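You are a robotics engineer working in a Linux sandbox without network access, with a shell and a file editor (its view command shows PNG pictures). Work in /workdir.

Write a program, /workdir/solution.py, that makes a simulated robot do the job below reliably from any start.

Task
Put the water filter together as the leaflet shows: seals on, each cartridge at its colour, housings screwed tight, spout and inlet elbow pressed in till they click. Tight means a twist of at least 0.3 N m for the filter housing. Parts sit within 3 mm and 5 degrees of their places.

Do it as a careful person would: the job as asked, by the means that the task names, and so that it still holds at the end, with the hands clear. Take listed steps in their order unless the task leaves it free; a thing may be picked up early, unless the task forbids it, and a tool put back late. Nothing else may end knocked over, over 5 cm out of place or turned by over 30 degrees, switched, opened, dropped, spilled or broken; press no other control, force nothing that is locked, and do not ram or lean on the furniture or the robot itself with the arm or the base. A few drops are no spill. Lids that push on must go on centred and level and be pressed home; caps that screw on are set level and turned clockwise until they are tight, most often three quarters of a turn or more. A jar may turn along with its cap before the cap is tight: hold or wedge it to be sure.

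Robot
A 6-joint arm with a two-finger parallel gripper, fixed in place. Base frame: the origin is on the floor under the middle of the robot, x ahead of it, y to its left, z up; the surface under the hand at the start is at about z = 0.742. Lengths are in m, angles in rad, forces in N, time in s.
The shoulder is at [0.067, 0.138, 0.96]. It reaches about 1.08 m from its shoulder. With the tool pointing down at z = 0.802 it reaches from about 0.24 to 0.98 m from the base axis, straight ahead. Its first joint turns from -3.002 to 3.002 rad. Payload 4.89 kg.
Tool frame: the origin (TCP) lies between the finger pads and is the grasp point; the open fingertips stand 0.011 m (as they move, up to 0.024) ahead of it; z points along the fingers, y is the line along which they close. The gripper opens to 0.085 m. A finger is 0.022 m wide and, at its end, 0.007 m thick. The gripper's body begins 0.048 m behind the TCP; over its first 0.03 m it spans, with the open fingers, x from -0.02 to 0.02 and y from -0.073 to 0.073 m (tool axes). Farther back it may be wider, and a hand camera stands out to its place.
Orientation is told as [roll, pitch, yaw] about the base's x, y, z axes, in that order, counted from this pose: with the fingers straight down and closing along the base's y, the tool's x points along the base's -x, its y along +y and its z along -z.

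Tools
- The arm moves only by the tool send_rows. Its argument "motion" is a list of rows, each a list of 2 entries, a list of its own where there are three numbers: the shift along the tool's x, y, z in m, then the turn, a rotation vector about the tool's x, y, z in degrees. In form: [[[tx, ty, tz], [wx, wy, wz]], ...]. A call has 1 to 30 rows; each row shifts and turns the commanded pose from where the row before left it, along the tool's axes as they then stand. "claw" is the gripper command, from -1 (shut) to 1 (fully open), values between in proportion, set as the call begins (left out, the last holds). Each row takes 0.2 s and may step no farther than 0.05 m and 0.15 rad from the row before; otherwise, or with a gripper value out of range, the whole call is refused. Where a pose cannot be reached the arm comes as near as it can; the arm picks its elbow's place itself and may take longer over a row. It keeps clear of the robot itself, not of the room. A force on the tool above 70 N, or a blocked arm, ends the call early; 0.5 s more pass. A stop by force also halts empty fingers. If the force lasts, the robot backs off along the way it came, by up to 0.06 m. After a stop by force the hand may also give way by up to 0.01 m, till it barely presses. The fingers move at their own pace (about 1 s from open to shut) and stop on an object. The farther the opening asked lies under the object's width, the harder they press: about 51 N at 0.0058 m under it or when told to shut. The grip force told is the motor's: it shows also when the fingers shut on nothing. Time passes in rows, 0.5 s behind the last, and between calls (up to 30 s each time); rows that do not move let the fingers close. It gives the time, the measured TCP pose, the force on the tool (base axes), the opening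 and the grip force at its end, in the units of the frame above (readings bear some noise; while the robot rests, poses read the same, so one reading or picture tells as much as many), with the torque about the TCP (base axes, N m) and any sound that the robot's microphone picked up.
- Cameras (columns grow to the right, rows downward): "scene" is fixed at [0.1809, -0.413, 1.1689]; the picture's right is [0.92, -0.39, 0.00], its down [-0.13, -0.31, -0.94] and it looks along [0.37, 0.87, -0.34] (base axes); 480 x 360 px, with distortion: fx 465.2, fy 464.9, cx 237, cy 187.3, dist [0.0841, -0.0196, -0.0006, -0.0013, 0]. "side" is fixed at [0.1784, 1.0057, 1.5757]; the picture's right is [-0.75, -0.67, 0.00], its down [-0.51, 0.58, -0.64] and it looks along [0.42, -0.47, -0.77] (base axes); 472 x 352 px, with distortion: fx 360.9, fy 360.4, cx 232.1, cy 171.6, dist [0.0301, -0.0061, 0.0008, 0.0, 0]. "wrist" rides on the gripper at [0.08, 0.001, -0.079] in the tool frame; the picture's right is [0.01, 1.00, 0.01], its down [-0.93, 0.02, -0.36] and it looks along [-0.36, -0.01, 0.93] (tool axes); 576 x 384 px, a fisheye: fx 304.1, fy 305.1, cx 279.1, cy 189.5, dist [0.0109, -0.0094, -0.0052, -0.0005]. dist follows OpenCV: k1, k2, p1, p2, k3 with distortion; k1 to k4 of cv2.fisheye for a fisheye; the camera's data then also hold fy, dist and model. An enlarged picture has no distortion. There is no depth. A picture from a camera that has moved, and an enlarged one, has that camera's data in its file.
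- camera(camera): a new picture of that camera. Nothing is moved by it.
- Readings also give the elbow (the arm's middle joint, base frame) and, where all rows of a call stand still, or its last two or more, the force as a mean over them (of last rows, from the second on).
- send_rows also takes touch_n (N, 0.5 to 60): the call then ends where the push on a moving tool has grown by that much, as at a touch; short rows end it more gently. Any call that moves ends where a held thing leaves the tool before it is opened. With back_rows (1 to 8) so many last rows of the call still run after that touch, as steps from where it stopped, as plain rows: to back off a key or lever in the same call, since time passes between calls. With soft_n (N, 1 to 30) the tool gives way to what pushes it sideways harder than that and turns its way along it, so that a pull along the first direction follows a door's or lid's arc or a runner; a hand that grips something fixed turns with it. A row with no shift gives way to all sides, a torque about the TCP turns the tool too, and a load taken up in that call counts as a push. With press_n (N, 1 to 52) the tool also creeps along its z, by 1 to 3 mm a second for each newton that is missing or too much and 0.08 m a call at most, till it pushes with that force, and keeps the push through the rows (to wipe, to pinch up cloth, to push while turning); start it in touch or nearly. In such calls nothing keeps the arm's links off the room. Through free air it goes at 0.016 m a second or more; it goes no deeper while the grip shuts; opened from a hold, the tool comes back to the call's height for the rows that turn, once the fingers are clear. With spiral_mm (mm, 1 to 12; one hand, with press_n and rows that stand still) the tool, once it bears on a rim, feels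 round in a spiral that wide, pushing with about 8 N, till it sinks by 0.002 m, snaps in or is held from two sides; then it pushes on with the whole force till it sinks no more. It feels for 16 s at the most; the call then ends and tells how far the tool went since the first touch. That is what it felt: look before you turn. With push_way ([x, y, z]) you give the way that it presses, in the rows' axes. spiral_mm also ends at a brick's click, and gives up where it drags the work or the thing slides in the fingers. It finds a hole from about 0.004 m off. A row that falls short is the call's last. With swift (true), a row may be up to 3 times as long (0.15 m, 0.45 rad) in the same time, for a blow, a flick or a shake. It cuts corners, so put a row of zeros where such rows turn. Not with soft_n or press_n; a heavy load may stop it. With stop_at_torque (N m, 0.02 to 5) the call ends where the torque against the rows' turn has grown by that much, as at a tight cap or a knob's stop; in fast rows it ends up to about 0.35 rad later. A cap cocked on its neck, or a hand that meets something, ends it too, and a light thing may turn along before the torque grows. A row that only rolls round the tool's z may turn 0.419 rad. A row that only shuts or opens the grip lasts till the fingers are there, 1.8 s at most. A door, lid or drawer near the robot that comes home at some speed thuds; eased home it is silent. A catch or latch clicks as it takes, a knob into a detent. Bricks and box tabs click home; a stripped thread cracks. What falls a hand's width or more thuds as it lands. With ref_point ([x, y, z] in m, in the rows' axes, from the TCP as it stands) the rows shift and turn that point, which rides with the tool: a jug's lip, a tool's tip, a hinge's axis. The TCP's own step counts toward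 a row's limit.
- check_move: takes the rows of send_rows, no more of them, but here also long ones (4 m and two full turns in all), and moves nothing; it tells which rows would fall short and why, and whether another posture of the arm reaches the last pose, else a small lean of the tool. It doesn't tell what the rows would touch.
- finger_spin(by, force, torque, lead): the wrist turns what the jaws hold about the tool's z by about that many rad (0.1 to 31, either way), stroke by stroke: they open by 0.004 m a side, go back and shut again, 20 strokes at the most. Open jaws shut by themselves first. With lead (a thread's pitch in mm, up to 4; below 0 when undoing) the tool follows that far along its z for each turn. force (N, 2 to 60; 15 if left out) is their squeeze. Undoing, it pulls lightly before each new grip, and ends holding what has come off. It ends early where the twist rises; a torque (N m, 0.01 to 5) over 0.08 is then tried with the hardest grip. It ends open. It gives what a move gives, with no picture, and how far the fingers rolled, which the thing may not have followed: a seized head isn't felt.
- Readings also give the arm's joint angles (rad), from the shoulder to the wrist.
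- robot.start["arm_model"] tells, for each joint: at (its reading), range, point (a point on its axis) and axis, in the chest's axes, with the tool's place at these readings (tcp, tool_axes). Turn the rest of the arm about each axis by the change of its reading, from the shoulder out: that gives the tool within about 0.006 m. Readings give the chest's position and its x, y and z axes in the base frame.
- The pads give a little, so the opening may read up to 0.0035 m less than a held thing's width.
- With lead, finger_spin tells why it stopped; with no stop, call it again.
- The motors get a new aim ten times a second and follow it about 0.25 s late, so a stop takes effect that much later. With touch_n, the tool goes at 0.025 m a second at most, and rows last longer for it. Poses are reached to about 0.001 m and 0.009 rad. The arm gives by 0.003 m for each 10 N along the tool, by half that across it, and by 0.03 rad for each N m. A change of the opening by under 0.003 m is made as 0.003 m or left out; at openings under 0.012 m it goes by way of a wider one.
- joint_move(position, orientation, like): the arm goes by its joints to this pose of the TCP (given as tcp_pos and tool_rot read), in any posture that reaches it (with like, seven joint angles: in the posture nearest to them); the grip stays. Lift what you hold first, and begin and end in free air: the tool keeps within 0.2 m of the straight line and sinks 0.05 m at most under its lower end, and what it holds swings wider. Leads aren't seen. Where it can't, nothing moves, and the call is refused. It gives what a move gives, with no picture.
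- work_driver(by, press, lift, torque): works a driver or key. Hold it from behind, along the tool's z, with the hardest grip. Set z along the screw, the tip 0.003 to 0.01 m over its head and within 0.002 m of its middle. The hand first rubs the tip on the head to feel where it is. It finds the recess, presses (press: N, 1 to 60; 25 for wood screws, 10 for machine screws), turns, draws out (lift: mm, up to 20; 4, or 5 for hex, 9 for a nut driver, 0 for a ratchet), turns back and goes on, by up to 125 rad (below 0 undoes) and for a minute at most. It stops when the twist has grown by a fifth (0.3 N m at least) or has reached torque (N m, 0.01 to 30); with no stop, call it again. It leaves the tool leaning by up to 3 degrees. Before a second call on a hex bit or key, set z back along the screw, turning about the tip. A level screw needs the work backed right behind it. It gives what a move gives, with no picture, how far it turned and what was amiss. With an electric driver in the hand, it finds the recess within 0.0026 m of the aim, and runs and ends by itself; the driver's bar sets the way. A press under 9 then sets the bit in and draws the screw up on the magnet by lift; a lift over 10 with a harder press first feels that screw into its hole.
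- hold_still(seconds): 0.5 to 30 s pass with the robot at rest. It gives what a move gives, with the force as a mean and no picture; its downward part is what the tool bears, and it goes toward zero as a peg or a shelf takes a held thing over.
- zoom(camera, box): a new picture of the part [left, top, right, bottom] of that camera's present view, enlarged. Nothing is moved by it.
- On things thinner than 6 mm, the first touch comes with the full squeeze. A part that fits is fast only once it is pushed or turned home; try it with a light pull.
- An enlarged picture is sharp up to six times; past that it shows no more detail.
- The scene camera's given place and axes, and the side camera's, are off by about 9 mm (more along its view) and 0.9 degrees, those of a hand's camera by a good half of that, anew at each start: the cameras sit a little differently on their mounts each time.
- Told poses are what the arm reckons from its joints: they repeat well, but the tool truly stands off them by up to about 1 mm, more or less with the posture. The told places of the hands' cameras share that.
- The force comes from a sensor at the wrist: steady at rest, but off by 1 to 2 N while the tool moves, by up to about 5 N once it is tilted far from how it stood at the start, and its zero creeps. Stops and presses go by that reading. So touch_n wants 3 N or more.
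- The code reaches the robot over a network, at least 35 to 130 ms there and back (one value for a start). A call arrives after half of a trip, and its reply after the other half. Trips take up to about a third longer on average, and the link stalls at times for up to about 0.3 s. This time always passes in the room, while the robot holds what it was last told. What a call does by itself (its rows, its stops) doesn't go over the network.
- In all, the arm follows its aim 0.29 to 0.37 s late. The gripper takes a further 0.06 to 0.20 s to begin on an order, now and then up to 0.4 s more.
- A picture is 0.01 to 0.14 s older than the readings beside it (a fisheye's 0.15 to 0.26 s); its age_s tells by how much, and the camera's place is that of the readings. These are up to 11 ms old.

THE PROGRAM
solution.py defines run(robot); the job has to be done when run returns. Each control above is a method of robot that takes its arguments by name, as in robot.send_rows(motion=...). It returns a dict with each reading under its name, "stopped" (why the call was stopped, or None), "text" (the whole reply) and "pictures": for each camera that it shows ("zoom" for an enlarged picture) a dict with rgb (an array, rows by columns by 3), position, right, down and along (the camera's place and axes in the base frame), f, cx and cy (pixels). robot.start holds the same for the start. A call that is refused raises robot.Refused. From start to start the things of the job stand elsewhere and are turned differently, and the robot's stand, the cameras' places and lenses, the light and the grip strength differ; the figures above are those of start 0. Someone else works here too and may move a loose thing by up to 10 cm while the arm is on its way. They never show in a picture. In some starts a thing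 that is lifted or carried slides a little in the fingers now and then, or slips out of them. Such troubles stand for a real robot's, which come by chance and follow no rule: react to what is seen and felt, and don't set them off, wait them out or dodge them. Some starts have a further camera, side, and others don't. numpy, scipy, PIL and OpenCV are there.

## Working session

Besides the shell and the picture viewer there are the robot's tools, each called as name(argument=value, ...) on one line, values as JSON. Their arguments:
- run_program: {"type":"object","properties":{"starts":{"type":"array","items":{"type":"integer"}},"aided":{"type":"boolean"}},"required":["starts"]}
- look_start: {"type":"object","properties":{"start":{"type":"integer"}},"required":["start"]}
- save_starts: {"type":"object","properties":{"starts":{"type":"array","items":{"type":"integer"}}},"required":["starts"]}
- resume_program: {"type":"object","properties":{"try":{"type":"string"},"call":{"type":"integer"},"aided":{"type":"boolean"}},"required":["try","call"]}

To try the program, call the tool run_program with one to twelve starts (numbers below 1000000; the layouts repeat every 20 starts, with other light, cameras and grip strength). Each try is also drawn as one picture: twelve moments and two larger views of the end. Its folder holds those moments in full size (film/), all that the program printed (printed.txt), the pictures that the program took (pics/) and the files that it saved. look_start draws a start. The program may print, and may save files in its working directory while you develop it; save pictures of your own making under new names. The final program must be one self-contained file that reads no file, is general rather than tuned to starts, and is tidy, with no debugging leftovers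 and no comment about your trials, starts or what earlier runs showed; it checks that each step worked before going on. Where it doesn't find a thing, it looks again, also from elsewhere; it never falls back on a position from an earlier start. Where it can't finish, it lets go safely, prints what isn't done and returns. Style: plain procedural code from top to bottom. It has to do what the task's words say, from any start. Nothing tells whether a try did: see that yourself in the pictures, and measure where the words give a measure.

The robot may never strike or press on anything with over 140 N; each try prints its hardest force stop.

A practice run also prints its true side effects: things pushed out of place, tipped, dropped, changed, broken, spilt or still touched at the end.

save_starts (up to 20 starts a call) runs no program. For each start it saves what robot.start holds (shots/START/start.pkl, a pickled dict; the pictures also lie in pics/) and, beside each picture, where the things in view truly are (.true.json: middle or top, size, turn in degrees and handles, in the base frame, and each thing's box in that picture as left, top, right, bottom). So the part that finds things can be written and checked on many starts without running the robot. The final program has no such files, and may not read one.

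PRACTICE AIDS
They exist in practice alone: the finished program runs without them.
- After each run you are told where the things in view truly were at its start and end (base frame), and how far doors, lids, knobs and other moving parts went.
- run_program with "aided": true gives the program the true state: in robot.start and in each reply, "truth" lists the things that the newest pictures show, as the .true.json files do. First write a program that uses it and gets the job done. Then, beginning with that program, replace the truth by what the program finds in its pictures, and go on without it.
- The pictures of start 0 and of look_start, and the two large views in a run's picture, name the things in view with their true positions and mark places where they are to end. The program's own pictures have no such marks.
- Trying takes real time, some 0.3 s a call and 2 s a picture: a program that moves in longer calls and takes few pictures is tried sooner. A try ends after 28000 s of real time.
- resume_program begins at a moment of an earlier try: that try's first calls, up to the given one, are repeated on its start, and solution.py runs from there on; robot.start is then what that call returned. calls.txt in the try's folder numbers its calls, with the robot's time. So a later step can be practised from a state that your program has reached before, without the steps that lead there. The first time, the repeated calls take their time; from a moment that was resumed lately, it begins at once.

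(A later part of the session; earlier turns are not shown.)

```bash
cd /workdir; cat src/36_search.py src/40_find.py
```

```text
# ---------------------------------------------------------------- finding a part by its colours

# Redness, blueness and brightness counted from white, and how far each may stray.
PAINTS = {
    "white": ((0.0, -0.01, -0.1), (0.05, 0.06, 0.26)), "blue": ((-0.55, 0.57, -0.9), (0.22, 0.16, 0.45)),
    "black": ((0.0, 0.04, -1.6), (0.08, 0.08, 0.3)), "red": ((0.7, -0.28, -0.9), (0.22, 0.16, 0.4)),
    "wood": ((0.2, -0.34, -0.55), (0.08, 0.1, 0.4)), "pale blue": ((-0.17, 0.1, -0.3), (0.06, 0.07, 0.17)),
    "grey": ((-0.03, -0.05, -0.7), (0.08, 0.12, 0.4)),
}


def beads(path, radius, *paints):
    """Places along a path where a part of this radius shows one of these paints."""
    path = np.array(path, float)
    return SimpleNamespace(points=(path[1:] + path[:-1]) / 2, ways=unit(np.diff(path, axis=0)),
                           radius=radius, paints=paints)


def upward(low, high, count):
    return np.linspace(low * UP, high * UP, count + 1)


def looks_of(thing):
    """What to look for; the search starts where the first entry's paint is seen."""
    clear = ("glassy", "grey", "white", "pale blue")
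    return {
        "seal": [beads(26.2 * spokes(UP, 12)[np.arange(13) % 12] + 2 * UP, 2, "red")],
        "cartridge": [beads(upward(8, 88, 6), 18, thing.colour), beads(upward(0, 96, 9), 18, thing.colour, "grey")],
        "housing": [beads(upward(0, 104, 9), 26, *clear), beads(upward(1, 17, 3), 27, "pale blue")],
        "holder": [beads([(x, 0, 12) for x in np.linspace(-40, 40, 6)], 42, "wood"),
                   beads([(0, y, 12) for y in np.linspace(-44, 44, 6)], 38, "wood")],
        "elbow": [beads(upward(17, 49, 4), 8.8, "white"), beads(upward(1, 15, 2), 5, "white", "grey"),
                  beads([(12, 0, 40), (20, 0, 40)], 7.4, "white", "grey"), beads([(24, 0, 40), (26, 0, 40)], 5.9, "blue")],
        "spout": [beads(upward(17, 52, 4), 11, "chrome"), beads(upward(2, 14, 1), 5, "chrome")]
        + [beads(path, 4.4, "chrome") for path in (upward(60, 117, 4), TUBE[1:5], TUBE[4:])],
        "base": [beads([(x, 0, -8) for x in np.linspace(-170, 170, 9)], 58, "white")]
        + [beads(upward(6, 18, 1) + [x, 0, 0], 10, "blue") for x in PORT_X.values()]
        + [beads([(x, -41, 0) for x in np.linspace(-120, 120, 10)], 8, "blue", "black")],
    }[thing.kind]


def gleam(job, view):
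    """How much each pixel looks like chrome: narrow and colourless, or streaked light and dark. A lone edge is no streak."""
    blur = float(0.003 * view.focal[0] / (view.told[2, 3] - job.table))
    slopes = [cv2.Sobel(np.log(view.rgb.mean(2) + 15), -1, *order) for order in ((1, 0), (0, 1))]
    total, across, down = (cv2.GaussianBlur(image, (0, 0), blur) for image in (np.hypot(*slopes), *slopes))
    streaks = (total - np.hypot(across, down)) * np.sqrt(blur)
    streaked = np.tanh(np.maximum(streaks - np.median(streaks), 0)) * (1 - painted(job, view, "red", "blue"))
    broad = cv2.GaussianBlur(painted(job, view, "table", "glassy", "wood"), (0, 0), 5 * blur) < 0.28
    narrow = painted(job, view, "grey", "white", "black") * ~ndimage.maximum_filter(broad, int(10 * blur))
    return 0.5 * narrow + 0.6 * streaked


def painted(job, view, *paints):
    """How likely each pixel is to show one of the paints."""
    if view.odds is None:
        strays = {name: (view.tint - np.float32(job.white + middle)) / np.float32(spread)
                  for name, (middle, spread) in PAINTS.items()}
        strays["table"] = (view.off_table - np.float32([0, 0, -0.03])) / np.float32([0.026, 0.024, 0.07])
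        view.odds = {name: (1 + np.einsum("ijk,ijk->ij", stray, stray) / 8) ** -6 for name, stray in strays.items()}
        edges = np.hypot(cv2.Sobel(view.rgb, -1, 1, 0), cv2.Sobel(view.rgb, -1, 0, 1)).mean(2) > 8 * view.grain
        gap = 0.018 * view.focal[0]
        glassy = ndimage.distance_transform_edt(ndimage.distance_transform_edt(~edges) < gap) > gap + 2.5
        view.odds["glassy"] = 10 * view.odds["table"] * glassy + 0.002      # the table, seen through or mirrored
        view.odds["table"] *= 10 * ~glassy
        total = sum(view.odds.values())
        wood, table = (ndimage.maximum_filter(view.odds[name] > 0.7 * total, 7) for name in ("wood", "table"))
        view.odds = {name: np.float16(odds / total * (name in ("wood", "table", "red", "blue") or ~(wood & table)))
                     for name, odds in view.odds.items()}                   # where the two meet they blend to grey
        view.odds["chrome"] = np.float16(gleam(job, view))
    return sum(np.float32(view.odds[name]) for name in paints)


def likeness(job, looks, poses, views):
    """For each pose, how much more of a part's paints the views show inside its outline than beside it."""
    total = 0
    for look in looks:
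        ends = np.stack([look.points, look.points + look.ways]) * job.mm
        ends = np.einsum("pij,ebj->epbi", poses[:, :3, :3], ends) + poses[:, None, :3, 3]
        offsets = np.array([-0.6, 0, 0.6, -1.1, 1.1]) * look.radius + [0, 0, 0, -4, 4]
        contrast, weight = 0, 0.5
        for view in views:
            local = apply(inv(eye_of(job, view)), ends).astype(np.float32)
            place, ahead = pixels(view, local)
            across = unit(ahead - place)[..., ::-1] * [1, -1] * view.focal * job.mm / norm(local[0], axis=2)[..., None]
            paint, seen = np.moveaxis(sampled(view.sought[look.paints], place + offsets[:, None, None, None] * across), -1, 0)
            contrast += seen.min(0) * (paint[:3].mean(0) - 0.6 * paint[3:].max(0) - 0.4 * paint[3:].mean(0))
            weight += seen.min(0)
        total += np.sqrt(np.maximum((contrast / weight).mean(1), 0) + 0.02)
    return (total / len(looks)) ** 2 - 0.02


def stirred(poses, pivot, distance, angle, random):
    """The poses, each shifted and turned about a point of the part at random; half of them stay as level as they are."""
    size = random.random((len(poses), 1)) + 0.2
    level = random.random((len(poses), 1)) < 0.5
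    rotations = Rotation.from_rotvec(random.normal(size=(len(poses), 3)) * angle * size * (1 - level * [1, 1, 0]))
    result = poses.copy()
    result[:, :3, :3] = rotations.as_matrix() @ poses[:, :3, :3]
    result[:, :3, 3] += ((poses - result)[:, :3, :3] @ pivot
                         + random.normal(size=(len(poses), 3)) * distance * size * (1 - level * UP))
    return result


def climb(job, poses, pivot, first, last, rate):
    """Lets many poses climb towards a better rating, dropping the worse ones as it goes.

    first and last tell how many poses a round keeps and how far it shifts and turns them.
    rate gives back the poses, which it may amend, and their ratings.
    """
    scores = np.full(len(poses), -np.inf)
    for keep, distance, angle in np.geomspace(first, last, 13):
        young = np.repeat(poses, max(300 // len(poses), 5), 0)
        young, fitness = rate(stirred(young, pivot, distance, angle, job.random))
        best = fitness.reshape(len(poses), -1).argmax(1) + np.arange(0, len(young), len(young) // len(poses))
        poses = np.where((fitness[best] > scores)[:, None, None], young[best], poses)
        scores = np.maximum(fitness[best], scores)
        order = np.argsort(-scores)[:round(keep)]
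        poses, scores = poses[order], scores[order]
    return scores, poses


def likeliest_poses(job, thing, spot, views):
    """The poses round a spot in which a part best matches the paints in the views, with their likeness."""
    looks = looks_of(thing)
    sideways = [turn("x", np.pi / 2), turn("x", -np.pi / 2)] * 2
    rests = [np.eye(4)] + {"base": [], "seal": [], "holder": [turn("x", np.pi)],
                           "housing": sideways + [turn("x", np.pi)]}.get(thing.kind, sideways)
    pivot, size = looks[0].points.mean(0) * job.mm, 0.004 + 0.08 * np.ptp(looks[0].points) * MM

    def rate(poses):
        chance = job.random.random((3, len(poses), 1))
        if thing.kind in BOXES:
            poses[:, :3, 2] = np.sign(poses[:, :3, 2] * UP)
            poses[:, :3, 0] = unit(poses[:, :3, 0] * (1 - UP))
            poses[:, :3, 1] = np.cross(poses[:, :3, 2], poses[:, :3, 0])
        else:
            poses[:, :3, :3] @= Rotation.from_rotvec(2 * np.pi * chance[0] * (chance[1] < 0.15) * UP).as_matrix()
        gap = lowest(job, thing.kind, poses) - job.table
        drop = np.where((chance[2, :, 0] < 0.25) | (thing.kind in BOXES), gap, np.minimum(gap, 0))
        poses[:, 2, 3] -= drop
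        aslant = abs(poses[:, 2, 2]) * norm(poses[:, 2, :2], axis=1)
        return poses, likeness(job, looks, poses, views) - 0.8 * (gap - drop) - 0.2 * aslant

    anchors = [pivot] + [look.points.mean(0) * job.mm for look in looks[2:] if thing.kind == "spout"]
    seeds = np.array([shift(*spot) @ turn("z", 2 * np.pi * i / 300) @ rests[i % len(rests)] @ shift(*-anchor)
                      for anchor in anchors for i in range(300)])
    return zip(*climb(job, seeds, pivot, (100, size, 0.1 if thing.kind in BOXES else 0.25), (2, 0.0015, 0.03), rate))


def along_edges(job, thing, views):
    """The pose within a centimetre or so of a thing's in which its outline runs along the most edges."""
    sights = []
    for view in views:
        across, down = (cv2.Sobel(view.rgb, -1, *order) / (8 * view.grain) for order in ((1, 0), (0, 1)))
        grain = np.stack([across ** 2, across * down, down ** 2], -1).mean(2)
        grain *= (showing(job, view, thing) / (4 + grain[..., 0] + grain[..., 2]))[..., None]
        edges, eye = seen_outline(job, thing, view)
        place, ahead = (project(job, view, on_part(job, thing.pose, edges[:, :3] + way)) for way in (0, edges[:, 3:6]))
        x, y = unit(ahead - place).T
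        sights.append((view, edges[:, :3] * job.mm, np.c_[y * y - 0.25, -2 * x * y, x * x - 0.25],
                       cv2.GaussianBlur(grain, (0, 0), 0.6 * view.focal[0] / norm(eye))))

    def rate(poses):
        total = 0
        for view, points, weights, image in sights:
            local = inv(eye_of(job, view)) @ poses
            places = pixels(view, points @ local[:, :3, :3].transpose(0, 2, 1) + local[:, None, :3, 3])
            total += (sampled(image, places) * weights).sum((1, 2))
        return poses, total

    pivot = MIDDLES[thing.kind] * job.mm
    return climb(job, np.array([thing.pose] * 100), pivot, (100, 0.005, 0.08), (2, 0.0005, 0.01), rate)[1][0]


def views_of(job, point, views):
    """The five views that have a point nearest to the middle of what the fingers leave free."""
    return sorted(views, key=lambda view: norm(project(job, view, point) - view.centre + [0, 40]))[:5]


def candidates(job, thing, views, tries, centre=None, reach=np.inf):
    """Where a thing may lie and the views that show it there, the likeliest first. What other things explain is left out."""
    looks = looks_of(thing)
    known = [other for other in others(job, thing) if other.kind not in (*BOXES, "seal")]
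    hem, faintest, count = (0.055, 0.002, 30) if thing.kind == "spout" else (0, 0.01, tries)
    for view in views:
        shown = unhidden(job, view, known + view.held, margin=4) * over_table(job, view, hem)
        view.sought = {look.paints: np.float32(np.dstack([painted(job, view, *look.paints), shown])) for look in looks}
    size = max(looks[0].radius, 0.25 * np.ptp(looks[0].points)) * 0.7 * MM / CELL
    heights = np.array([0.01, 0.025, 0.045, 0.075])
    layers = np.array([average(from_above(job, views, [view.sought[looks[0].paints].prod(2) for view in views], height))
                       for height in heights]) ** 2
    layers = np.array([cv2.GaussianBlur(layer, (0, 0), size) - 1.4 * cv2.GaussianBlur(layer, (0, 0), 2.5 * size)
                       for layer in layers])
    layer, row, column = np.nonzero((layers == ndimage.maximum_filter(layers, (3, 7, 7))) & (layers > faintest))
    spots = np.c_[GROUND[row, column], job.table + heights[layer]][np.argsort(-layers[layer, row, column])]
    spots = spots[within(job.table_edges, spots, 0.02) & (centre is None or norm(spots - centre, axis=1) < reach)]
    found = []
    for spot in spots[~taken(job, thing, spots, 6)][:count]:
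        best = views_of(job, spot, views)
        found += [(score, pose, best) for score, pose in likeliest_poses(job, thing, spot, best)]
    guesses = []
    found = (entry for entry in sorted(found, key=lambda entry: -entry[0]) if has_room(job, posed(thing, entry[1]), 0.35))
    for score, pose, best in islice(found, max(tries, count // 2)):
        guess = fit(job, posed(thing, pose), best)
        guesses.append((score * guess.support, guess, best))
    return [(guess, best) for _, guess, best in sorted(guesses, key=lambda entry: -entry[0])]


def taken(job, thing, points, margin=0.0):
    """Which points lie in the leaflet, or in or within margin (mm) of another thing than this."""
    result = cKDTree(job.leaflet).query(points)[0] < 0.009
    for other in others(job, thing):
        twin = other.kind == thing.kind
        if twin or "seal" not in (other.kind, thing.kind):
            growth = -2 if other.kind == "holder" and not twin else margin
            result |= inside(other.kind, apply(inv(other.pose), points) / job.mm, growth, solid=True)
    return result


def has_room(job, guess, overlap=0.2):
    """Whether a thing can be there: over the table, no higher than it can rest, and not inside another."""
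    core = on_part(job, guess.pose, np.vstack([look.points for look in looks_of(guess)]))
    return (taken(job, guess, core, 3).mean() < overlap and within(job.table_edges, core).any()
            and -0.008 < lowest(job, guess.kind, guess.pose) - job.table < 60 * job.mm)


def settled(job, thing):
    """The nearest pose in which a part stands or lies flat on the table."""
    axis = thing.pose[:3, 2]
    rest = unit(axis * (UP if abs(axis[2]) > 0.7 else 1 - UP))
    middle = shift(*middle_of(job, thing))
    pose = middle @ twist(unit(np.cross(axis, rest)) * np.arccos(min(axis @ rest, 1))) @ inv(middle) @ thing.pose
    return above(pose, job.table - lowest(job, thing.kind, pose))


def look_alikes(job, kind):
    """Changes of a part's pose that leave much of its outline where it is."""
    length = 2 * MIDDLES[kind][2] * job.mm
    slides = [shift(z=distance * MM) for distance in (0, 7, -7, 14, -14, 21, -21, -28)]
    flips = [shift(z=length) @ turn("x", np.pi) @ slide for slide in slides[:3]]
    rolls = [turn("z", angle * DEG) for angle in (8, -8, 20, -20, 45, -45, 90, -90, 135, -135, 180)]
    return {"cartridge": slides, "housing": slides + flips, "elbow": slides[:5] + rolls[2:],
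            "spout": slides + rolls, "seal": slides[:3], "holder": rolls[:5] + flips[:1],
            "base": rolls[:2] + rolls[-1:] + [shift(x * job.mm) for x in (15, -15, 30, -30, 85, -85)]}[kind]


def sockets(job, kind):
    """The places in which the stem of a fitting may stand: the holders and its port."""
    if kind not in PORT_X:
        return []
    feet = {"holder": 16 * UP, "base": (PORT_X[kind], 0, PORT_HEIGHT - STEM_LENGTH + 1)}
    return [on_part(job, thing.pose, feet[thing.kind]) for thing in others(job)
            if thing.kind in feet and thing.pose[2, 2] > 0.9]


def stood_up(job, spout, views):
    """From above, a standing spout shows little but its bend; yet it can only stand upright, in a socket."""
    facing = turn("z", heading(spout.pose[:3, 0]))
    foot = on_part(job, spout.pose, BEND[3]) - on_part(job, facing, BEND[3])
    foot = next((socket for socket in sockets(job, "spout") if norm(socket - foot) < 0.018), foot)
    starts = [shift(*foot) @ facing @ turn("z", angle * DEG) for angle in (0, 4, -4, 9, -9)]
    upright = max((fit(job, posed(spout, start), views, (0.5, 0.5, 1, 0.02, 0.02, 0.2), start) for start in starts),
                  key=lambda guess: guess.support)
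    return upright if upright.support > spout.support - 0.2 else spout


def polished(job, guess, views):
    """Fits a guess again and again, from poses that look much like it, while that meets more edges."""
    best = guess
    for _ in range(4):
        seed = best
        starts = [seed.pose @ change for change in look_alikes(job, guess.kind)]
        for start in [along_edges(job, seed, views), settled(job, seed)] + starts:
            if best.support > 0.88:
                break
            trial = fit(job, posed(seed, start), views, reach=4)
            if trial.support > best.support and lowest(job, trial.kind, trial.pose) > job.table - 4 * MM:
                best = trial
        if best.support < seed.support + 0.02:
            break
    return stood_up(job, best, views) if best.kind == "spout" and best.pose[2, 2] > 0.75 else best


# ---------------------------------------------------------------- knowing where everything is

SIGHT = {"seal": 0.055, "cartridge": 0.08, "housing": 0.09, "elbow": 0.06, "spout": 0.11, "holder": 0.08, "base": 0.19}
ENOUGH = {"seal": 0.8, "cartridge": 0.75, "housing": 0.62, "elbow": 0.75, "spout": 0.6, "holder": 0.5, "base": 0.55}


def name_of(thing):
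    return f"{thing.colour or ''} {thing.kind}".strip()


def believe(job, thing, guess):
    """Takes a guess for a thing's place; what is on the base goes along with it."""
    thing.pose, thing.support = guess.pose, guess.support
    if thing is job.base:
        for part in job.things:
            if part.seat is not None:
                part.pose = None if thing.pose is None else thing.pose @ part.seat


def calibrate(job, guess, views, enough):
    """Fits the base, and by it the kit's size, the table's height and how the camera sits; tells whether it fits."""
    trials = []
    for change in [np.eye(4)] + look_alikes(job, "base"):
        trial, base = copy(job), posed(guess, guess.pose @ change)
        for reach in (10, 5, 1):
            base = fit(trial, base, views, reach=reach, calibrate=True)
        trials.append((base.support - 10 * norm(trial.bracket[:3, 3]), trial, base))
        if trials[-1][0] > 0.8:
            break
    _, trial, base = max(trials, key=lambda entry: entry[0])
    if base.support < enough or abs(trial.mm / MM - 1) > 0.15:
        return False
    job.mm, job.bracket, job.table = trial.mm, trial.bracket, base.pose[2, 3] - PLATE_HEIGHT * trial.mm
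    believe(job, job.base, base)
    return True


def find_base(job):
    for reach in (0.48, 0.8):
        job.overview = tour(job, reach)
        tint = np.vstack([view.tint[::3, ::3].reshape(-1, 3) for view in job.overview])
        job.white = np.median(tint[tint[:, 2] > np.percentile(tint[:, 2], 97)], 0)
        for guess, views in candidates(job, job.base, job.overview, 12)[:4]:
            if calibrate(job, guess, views, 0.62):
                return
    raise RuntimeError("the base is nowhere to be seen")


def study_base(job):
    """Finds the base, measures it from many sides and gives the colours of its labels, from IN to OUT."""
    for _ in range(3):
        find_base(job)
        map_leaflet(job, job.overview)
        views = []
        for i in range(8):
            point = on_part(job, job.base.pose, ((-80, 80)[i % 2], 0, 0))
            go_and_look(job, point, views, (0.22, 0.22, 0.36)[i % 3], spin=True)
            views.append(close_view(job, point, 0.11))
        if calibrate(job, job.base, views, 0.75):
            labels = np.array([lattice(LABEL[0] + [x + 3, 3, 0], LABEL[2] + [x - 3, -3, 0], 1.5) for x in NECK_X])
            seen = np.concatenate([sampled(view.tint, project(job, view, on_part(job, job.base.pose, labels)))
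                                   for view in views], 1)
            tint = np.array([np.median(label[label.any(1)], 0) for label in seen]) - job.white
            return min(permutations(COLOURS), key=lambda colours: norm(tint - [PAINTS[c][0] for c in colours]))
    raise RuntimeError("the base cannot be measured")


def guesses_in(job, thing, views, tries, centre=None, reach=np.inf):
    """Polished guesses of where the views show a thing, the likeliest first."""
    found = candidates(job, thing, views, tries, centre, reach)
    standing = []
    for foot in sockets(job, thing.kind):
        if centre is None or norm((foot - centre)[:2]) < reach:
            best = views_of(job, foot, views)
            poses = [shift(*foot) @ turn("z", angle * DEG) for angle in range(0, 360, 15)]
            standing += [(fit(job, posed(thing, pose), best, (1, 1, 1, 0.01, 0.01, 0.3), pose), best) for pose in poses]
    standing = sorted(standing, key=lambda entry: -entry[0].support)[:1]
    for guess, best in [entry for entry in standing if entry[0].support > ENOUGH[thing.kind] + 0.03] + found:
        if has_room(job, guess):
            guess = polished(job, guess, best)
            if has_room(job, guess):
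                yield guess


def look_at(job, point, radius, count):
    """Close views of a point from several sides."""
    views = []
    for _ in range(count):
        go_and_look(job, point, views)
        views.append(close_view(job, point, radius))
    return views


def measure(job, thing, leniency=0.0):
    """Looks closely where a thing is believed to be, and tells whether it is there."""
    for doubt in (0, 0, 0.04):
        middle, radius = middle_of(job, thing), SIGHT[thing.kind]
        try:
            views = look_at(job, middle, radius, 2 + (thing.kind in PORT_X))
        except RuntimeError:                # the place is out of the camera's reach
            break
        best = polished(job, fit(job, thing, views), views)
        if best.support < ENOUGH[thing.kind] + 0.1:
            best = max([best, *islice(guesses_in(job, thing, views, 4, middle, 1.3 * radius), 2)],
                       key=lambda guess: guess.support)
        if best.support < ENOUGH[thing.kind] - 0.2:
            break
        believe(job, thing, best)
        if best.support > ENOUGH[thing.kind] - doubt - leniency and norm(middle_of(job, thing) - middle) < 0.4 * radius:
            return True
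    return False


def search(job, thing, leniency=0.0):
    """Goes through the places where the overview may show a thing, and tells whether it is at one of them.

    A fitting is also looked for round the sockets, out of which it may have toppled.
    """
    fallen = [posed(thing, shift(*foot) @ shift(*(-job.mm * MIDDLES[thing.kind]))) for foot in sockets(job, thing.kind)]
    for guess in chain(islice(guesses_in(job, thing, job.overview, 12), 4), fallen):
        believe(job, thing, guess)
        if measure(job, thing, leniency):
            return True
    believe(job, thing, posed(thing, None))
    return False


def locate(job, thing):
    """Measures where a thing is now, going over the table again if it is not where it was."""
    if thing.pose is not None and measure(job, thing):
        return
    believe(job, thing, posed(thing, None))
    for reach, leniency in ((0.48, 0), (0.8, 0.08)):
        job.overview = tour(job, reach)
        if search(job, thing, leniency):
            return
    raise RuntimeError(f"the {name_of(thing)} is nowhere to be seen")


def locate_base(job):
    """Measures the base again by its two ends, and looks for it if it is not about where it was."""
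    if job.base.pose is not None:
        views = []
        for point in on_part(job, job.base.pose, [(-90, -35, 0), (90, -35, 0)]):
            go_and_look(job, point, views)
            views.append(close_view(job, point, 0.095))
        seen = fit(job, job.base, views, reach=8)
        if seen.support > ENOUGH["base"]:
            believe(job, job.base, seen)
            return
    if job.load is None:
        locate(job, job.base)
    elif not measure(job, job.base):
        raise RuntimeError("the base is not where it was")


def survey(job):
    """Finds the loose things in the overview, and looks closer at those that it shows poorly."""
    for _, alike in groupby(job.things[1:], name_of):
        alike = list(alike)
        for thing, guess in zip(alike, guesses_in(job, new_thing(alike[0].kind, alike[0].colour), job.overview,
                                                  4 + 2 * len(alike))):
            believe(job, thing, guess)
    map_rack(job, job.overview)
    for thing in job.things[1:]:
        doubtful = thing.support < 0.6 or thing.kind in PORT_X
        if thing.pose is None or doubtful and not measure(job, thing):
            search(job, thing)


def check_neighbours(job, *ignored):
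    """Takes a wide view, and looks for the loose things that it does not show where they were."""
    view = wide_view(job)
    for thing in others(job, job.base, *ignored):
        points = on_part(job, thing.pose, SKINS[thing.kind][::10])
        in_sight = sampled(showing(job, view, thing), project(job, view, points)).mean() > 0.9
        if thing.seat is None and in_sight and fit(job, thing, [view], (2, 2, 1, 0.02, 0.02, 0.05)).support < 0.35:
            with suppress(RuntimeError):
                locate(job, thing)
```

```bash
cd /workdir; cat src/50_grasp.py src/70_run.py
```

```text
# ---------------------------------------------------------------- choosing grasps

# Heights above its seat (mm): at which a part is clear of the base, is guided by it, and is let go.
ENTRY = {"seal": 24, "cartridge": 22, "housing": 92, "elbow": 16, "spout": 16}
ENTERED = {"seal": 24, "cartridge": 15, "housing": 28, "elbow": 8, "spout": 8}
RELEASE = {"seal": 18.5, "cartridge": 5, "housing": 6, "elbow": 5, "spout": 5}


def grasps_across(job, pose, centre, closing, width, reach, tilts, cost=0.0, spare=12.0):
    """Grasps that close along an axis through a point of a part (its own axes, mm).

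    The hand leans about that axis by each of the tilts, with its camera on either side. The pads'
    lowest corner comes reach below the point. Each grasp's pose is the tool's in the part's axes.
    """
    across = pose[:3, :3] @ unit(np.array(closing, float))
    if abs(across[2]) > 0.72:
        return []
    width, reach = width * job.mm, reach * job.mm
    grasps = []
    for side in (across, -across):
        upright = shift(*on_part(job, pose, centre))
        x = unit(np.cross(side, [0, 0, -1]))
        upright[:3, :3] = np.c_[x, side, np.cross(x, side)]
        for tilt in np.array(tilts) * DEG:
            along = 5.5 * MM * np.sin(2 * tilt) if reach < 12 * MM else 0.0
            depth = (reach - (11 * MM - abs(along)) * abs(np.sin(tilt))) / np.cos(tilt)
            tool = upright @ turn("y", tilt) @ shift(along, 0, depth - fingertip(width))
            grasps.append(SimpleNamespace(pose=inv(pose) @ tool, width=width, cost=cost,
                                          opening=min(width + spare * MM, FULL_OPENING)))
    return grasps


def grasps_of(job, thing):
    """The ways to take hold of a part as it lies or stands."""
    standing = abs(thing.pose[2, 2]) > 0.8
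    ways = spokes(UP, 24)[:12] if standing else [np.cross(thing.pose[2, :3], UP)]
    tilts = (0, 15, -15, 30, -30, 45, -45) if standing else (0, 10, -10, *range(20, 61, 5), *range(-60, -19, 5))
    holds = {
        "seal": [(25.8 * way + 2 * UP, way, 6.5, 2, tilts, cost, 6.5) for way in spokes(UP, 12)
                 for tilts, cost in (((0,), 0), ((10, -10, 20, -20), 2))],
        "cartridge": [(height * UP, way, 35.5, 14, tilts, cost) for way in ways for height, cost in ((82, 0), (62, 0.6))],
        "housing": [(height * UP, way, 53.5, 16, tilts, cost) for way in ways
                    for height, cost in (((90, 0),) if standing else ((76, 0), (60, 0.6)))],
        "elbow": [((8.6, 0, 39), (1, 0, 0), 34.8, 7.3, tilts), ((8.6, 0, 45), (1, 0, 0), 34.8, 7.3, tilts, 0.5),
                  (41 * UP, (0, 1, 0), 17.6, 7.3, tilts, 0.2), ((22, 0, 40), UP, 14.8, 6, tilts, 1.2),
                  (25 * UP, UP, 50, 6.5, tilts, 1.2)] + [(22 * UP, way, 17.6, 6.5, tilts, 1.0) for way in ways],
        "spout": [(124 * UP, (0, 1, 0), 8.6, 12, tilts)]
        + [(height * UP, way, width, reach, tilts, cost) for way in ways for height, width, reach, cost
           in ((44, 22.4, 8, 0), (44, 22.4, 5, 0.3), (76, 8.6, 6, 0.6), (76, 8.6, 3.5, 1), (92, 8.6, 6, 1), (92, 8.6, 3.5, 1.4))],
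    }[thing.kind]
    grasps = [grasp for hold in holds for grasp in grasps_across(job, thing.pose, *hold)]
    if thing.kind != "seal":
        grasps += [SimpleNamespace(pose=grasp.pose, width=grasp.width, cost=grasp.cost + 0.5, opening=grasp.width + 0.007)
                   for grasp in grasps]
    own = cKDTree(SKINS[thing.kind] * job.mm)
    hands = {opening: hand_balls(job, opening) for opening in {grasp.opening for grasp in grasps}}
    return [grasp for grasp in grasps
            if np.all(own.query(apply(grasp.pose, hands[grasp.opening][:, :3]))[0] > hands[grasp.opening][:, 3] + MM)]


def awkwardness(job, tree, pose, grasp, lift):
    """What it costs to come to a part in this pose, shut the fingers and lift it, or the reverse; inf if it can't be done."""
    tool = pose @ grasp.pose
    gap = line_clearance(job, tree, above(tool, lift), tool, hand_balls(job, grasp.width), 0.006, 3)
    if gap > -0.002:
        gap = min(gap, line_clearance(job, tree, tool @ shift(z=-0.05), tool, hand_balls(job, grasp.opening), 0.006))
    if gap <= -0.002:
        return np.inf
    repeats = sum(norm((tool - tried)[:3, 3]) < 0.012 and abs(tool[:3, 1] @ tried[:3, 1]) > 0.9 for tried in job.tried)
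    return 2 * tilt_of(tool @ FINGERS_DOWN) ** 2 + np.interp(gap / MM, (-2, 0, 2, 4, 8), (6, 3.5, 1.2, 0.5, 0)) + 0.8 * repeats


def turning_plan(job, tree, fitting, seat):
    """How to turn a fitting in its port until it points the right way; the housings may make that take several grasps.

    For each angle (degrees) by which it may point amiss: the cost, the first grasp, and the angle that this one leaves.
    """
    leans = (0, 15, -15, 25, -25)
    holds, limits = {
        "elbow": ([((5, 0, 42), (0, 1, 0), 17.6, 6, leans, 0, 10), ((8.6, 0, 40), (1, 0, 0), 34.8, 6, leans, 0.2, 9)], (180, -180)),
        "spout": ([(124 * UP, (0, 1, 0), 8.6, 11, (0,), 0, 16)], (180, -40)),
    }[fitting.kind]
    goal = job.base.pose @ seat
    grasps = [grasp for hold in holds for grasp in grasps_across(job, goal, *hold)]
    hands = [hand_balls(job, grasp.opening) for grasp in grasps]
    plan = {}
    for limit in limits:
        ends = {}
        for angle in np.sign(limit) * np.arange(0, abs(limit) + 1, 10):
            tools = [goal @ turn("z", angle * DEG) @ grasp.pose for grasp in grasps]
            ends = {i: ends.get(i, angle) for i, tool in enumerate(tools)
                    if line_clearance(job, tree, tool @ shift(z=-0.055), tool, hands[i], steps=1) > 0.002}
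            options = [((end and plan[end][0] + 0.5) + grasps[i].cost + 0.3 * tilt_of(grasps[i].pose @ FINGERS_DOWN), grasps[i], end)
                       for i, end in ends.items() if end == 0 or end in plan]
            if options:
                plan[angle] = min(options, key=lambda option: option[0])
    return plan


def goals_for(job, tree, thing, seat):
    """The poses in which a part may be let go over its seat, with their costs. A fitting may be turned afterwards."""
    goal = above(job.base.pose @ seat, RELEASE[thing.kind] * job.mm)
    if thing.kind not in PORT_X:
        return [(0.0, goal @ turn("z", angle * DEG)) for angle in range(0, 360, 15)]
    plan = turning_plan(job, tree, thing, seat)
    return [(plan[angle][0] + 0.2 * abs(angle * DEG), goal @ turn("z", angle * DEG)) for angle in plan]


def best_move(job, tree, thing, goals):
    """The cheapest way to take a part to one of the goals, as (cost, grasp, goal); the cost is inf if there is none."""
    best, lift = (np.inf, None, None), (ENTRY[thing.kind] + 20) * job.mm
    pairs = [(grasp.cost + goal_cost + 0.03 * norm(rotation_vector(inv(thing.pose) @ goal)), grasp, goal)
             for grasp in grasps_of(job, thing) for goal_cost, goal in goals]
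    leans = [2 * sum(tilt_of(pose @ grasp.pose @ FINGERS_DOWN) ** 2 for pose in (thing.pose, goal))
             + 0.3 * ((goal @ grasp.pose)[2, 0] > 0.3) for _, grasp, goal in pairs]
    taking = {}
    for lean, (cost, grasp, goal) in sorted(zip(leans, pairs), key=lambda entry: entry[0] + entry[1][0]):
        if cost + lean > min(best[0], 8):
            break
        if id(grasp) not in taking:
            taking[id(grasp)] = awkwardness(job, tree, thing.pose, grasp, 0.04)
        cost += taking[id(grasp)] + 0.3 * ((goal @ grasp.pose)[2, 0] > 0.3)
        if cost < best[0]:
            best = min(best, (cost + awkwardness(job, tree, goal, grasp, lift), grasp, goal), key=lambda move: move[0])
    return best


def move_to_seat(job, thing, seat):
    tree = obstacles(job, thing)
    return best_move(job, tree, thing, goals_for(job, tree, thing, seat))


def free_spots(job, tree, thing):
    """Open places on the table, the roomiest and nearest first."""
    spots = GROUND[::8, ::8][within(job.table_edges, GROUND[::8, ::8], 0.1)]
    spots = spots[abs(norm(spots - job.arm.shoulder[:2], axis=1) - 0.57) < 0.17]
    room = np.minimum(cKDTree(tree.data[::7, :2]).query(spots)[0], 0.16)
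    order = np.argsort(0.05 * norm(spots - thing.pose[:2, 3], axis=1) - room)
    return spots[order][room[order] > 0.7 * SIGHT[thing.kind]]


def laid_at(job, kind, pose, spot):
    """A part's pose, shifted so that it rests on a spot of the table."""
    return shift(*(spot - on_part(job, pose, MIDDLES[kind])[:2]), job.table - lowest(job, kind, pose)) @ pose


def move_aside(job, thing, seat=None):
    """A move that lays a part on an open place, turned so that it can go from there to the seat, if one is given."""
    tree = obstacles(job, thing)
    if all(awkwardness(job, tree, thing.pose, grasp, 0.04) + grasp.cost > 7 for grasp in grasps_of(job, thing)):
        return np.inf, None, None
    rests = [turn("x", np.pi / 2), turn("x", -np.pi / 2)] * (thing.kind != "seal")
    if thing.kind not in PORT_X or abs(thing.pose[2, 2]) < 0.7:
        rests.append(settled(job, thing))
    seats = [] if seat is None else goals_for(job, tree, thing, seat)
    for spot in free_spots(job, tree, thing)[:30:10]:
        goals = []
        for rest in rests:
            roll = -np.arctan(rest[2, 0] / rest[2, 1]) if thing.kind in PORT_X else 0      # it falls on its side
            for pose in (turn("z", angle * DEG) @ rest for angle in range(0, 360, 30)):
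                fallen = posed(thing, laid_at(job, thing.kind, pose @ turn("z", roll), spot))
                onward = min(best_move(job, tree, fallen, seats)[0], 9)
                goals.append((onward + abs(roll), laid_at(job, thing.kind, pose, spot)))
        least = min(cost for cost, _ in goals)
        move = best_move(job, tree, thing, [(cost - least, pose) for cost, pose in goals])
        if move[0] < np.inf:
            return move
    return np.inf, None, None


# ---------------------------------------------------------------- the job

def begin(robot):
    """What is known before anything has been looked for."""
    kit = [new_thing(kind) for kind in ["base"] + ["holder"] * 2 + ["seal"] * 3]
    kit += [new_thing("cartridge", colour) for colour in COLOURS[::-1]]
    kit += [new_thing(kind) for kind in ["elbow"] + ["housing"] * 3 + ["spout"]]
    job = SimpleNamespace(
        robot=robot, arm=arm_geometry(robot.start), random=np.random.default_rng(0), things=kit, base=kit[0],
        mm=MM, table=0.742, bracket=np.eye(4), table_tint=None, overview=[],
        walls=np.zeros((0, 3)), leaflet=np.zeros((1, 3)), rack=np.zeros((1, 3)),
        load=None, grasp=None, hold=None, clicked=False, tried=[])
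    note(job, robot.start)
    pictures = robot.start["pictures"]
    job.camera = inv(job.tool) @ camera_pose(pictures["wrist"])
    job.lens = view_from(job, pictures["wrist"])
    scene = camera_pose(pictures["scene"])              # it is aimed a little above the middle of the work
    job.middle = (scene[:3, 3] + scene[:3, 2] * (job.table + 0.11 - scene[2, 3]) / scene[2, 2])[:2]
    return job


def withdraw(job):
    """After a mishap: draws the hand back, and lays what it still holds on an open place."""
    pause(job, 2)
    thing = job.load
    if thing is not None and job.reading["opening"] > 0.5 * job.hold.width:
        with suppress(RuntimeError):
            touch(job, above(job.tool, (ENTRY[thing.kind] + 15) * job.mm), 30, 0.005)
            tree = obstacles(job)
            for spot in free_spots(job, tree, thing)[:40]:
                goal = turn("z", heading(spot) - heading(job.tool[:3, 3])) @ held_pose(job)
                goal = shift(*(spot - goal[:2, 3]), job.table - lowest(job, thing.kind, goal)) @ goal
                if awkwardness(job, tree, goal, job.hold, 0.03) < np.inf:
                    set_on_table(job, goal)
                    break
    with suppress(RuntimeError):
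        if job.hold is not None:
            let_go(job)
        touch(job, above(job.tool, np.clip(job.table + 0.2 - job.tool[2, 3], 0.01, 0.06)), 30, 0.005)
    job.load = job.hold = None


def install(job, thing, seat):
    """Puts a part on the base and makes it fast; after a mishap it looks for the part and starts again."""
    job.clicked, job.tried = False, []
    for _ in range(5):
        try:
            bring(job, thing, seat)
            if thing.kind in PORT_X:
                click_in(job, thing, seat)
            else:
                {"seal": seat_seal, "cartridge": seat_cartridge, "housing": screw_tight}[thing.kind](job, thing)
            return
        except (RuntimeError, job.robot.Refused) as mishap:
            print(f"Mishap with the {name_of(thing)}: {mishap}")
            thing.seat = None
            withdraw(job)
            locate_base(job)
    raise RuntimeError(f"the {name_of(thing)} could not be fitted")


def run(robot):
    job = begin(robot)
    steps = [(kind, x, height, 0) for kind, height in (("seal", 0.5), ("cartridge", 0), ("housing", 5)) for x in NECK_X]
    steps += [(kind, PORT_X[kind], PORT_HEIGHT - STEM_LENGTH, angle) for kind, angle in (("elbow", 180), ("spout", -90))]
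    try:
        labels = dict(zip(NECK_X, study_base(job)))
        survey(job)
        while steps:
            kind, x, height, angle = steps[0]
            thing = next(thing for thing in job.things if thing.kind == kind and thing.seat is None
                         and thing.colour in (None, labels.get(x)))
            install(job, thing, shift(x * job.mm, 0, height * job.mm) @ turn("z", angle * DEG))
            steps.pop(0)
        print("The water filter is assembled.")
    except (RuntimeError, robot.Refused) as trouble:
        print(f"Stopped: {trouble}. Not done: {', '.join(step[0] for step in steps)}.")
        withdraw(job)
```

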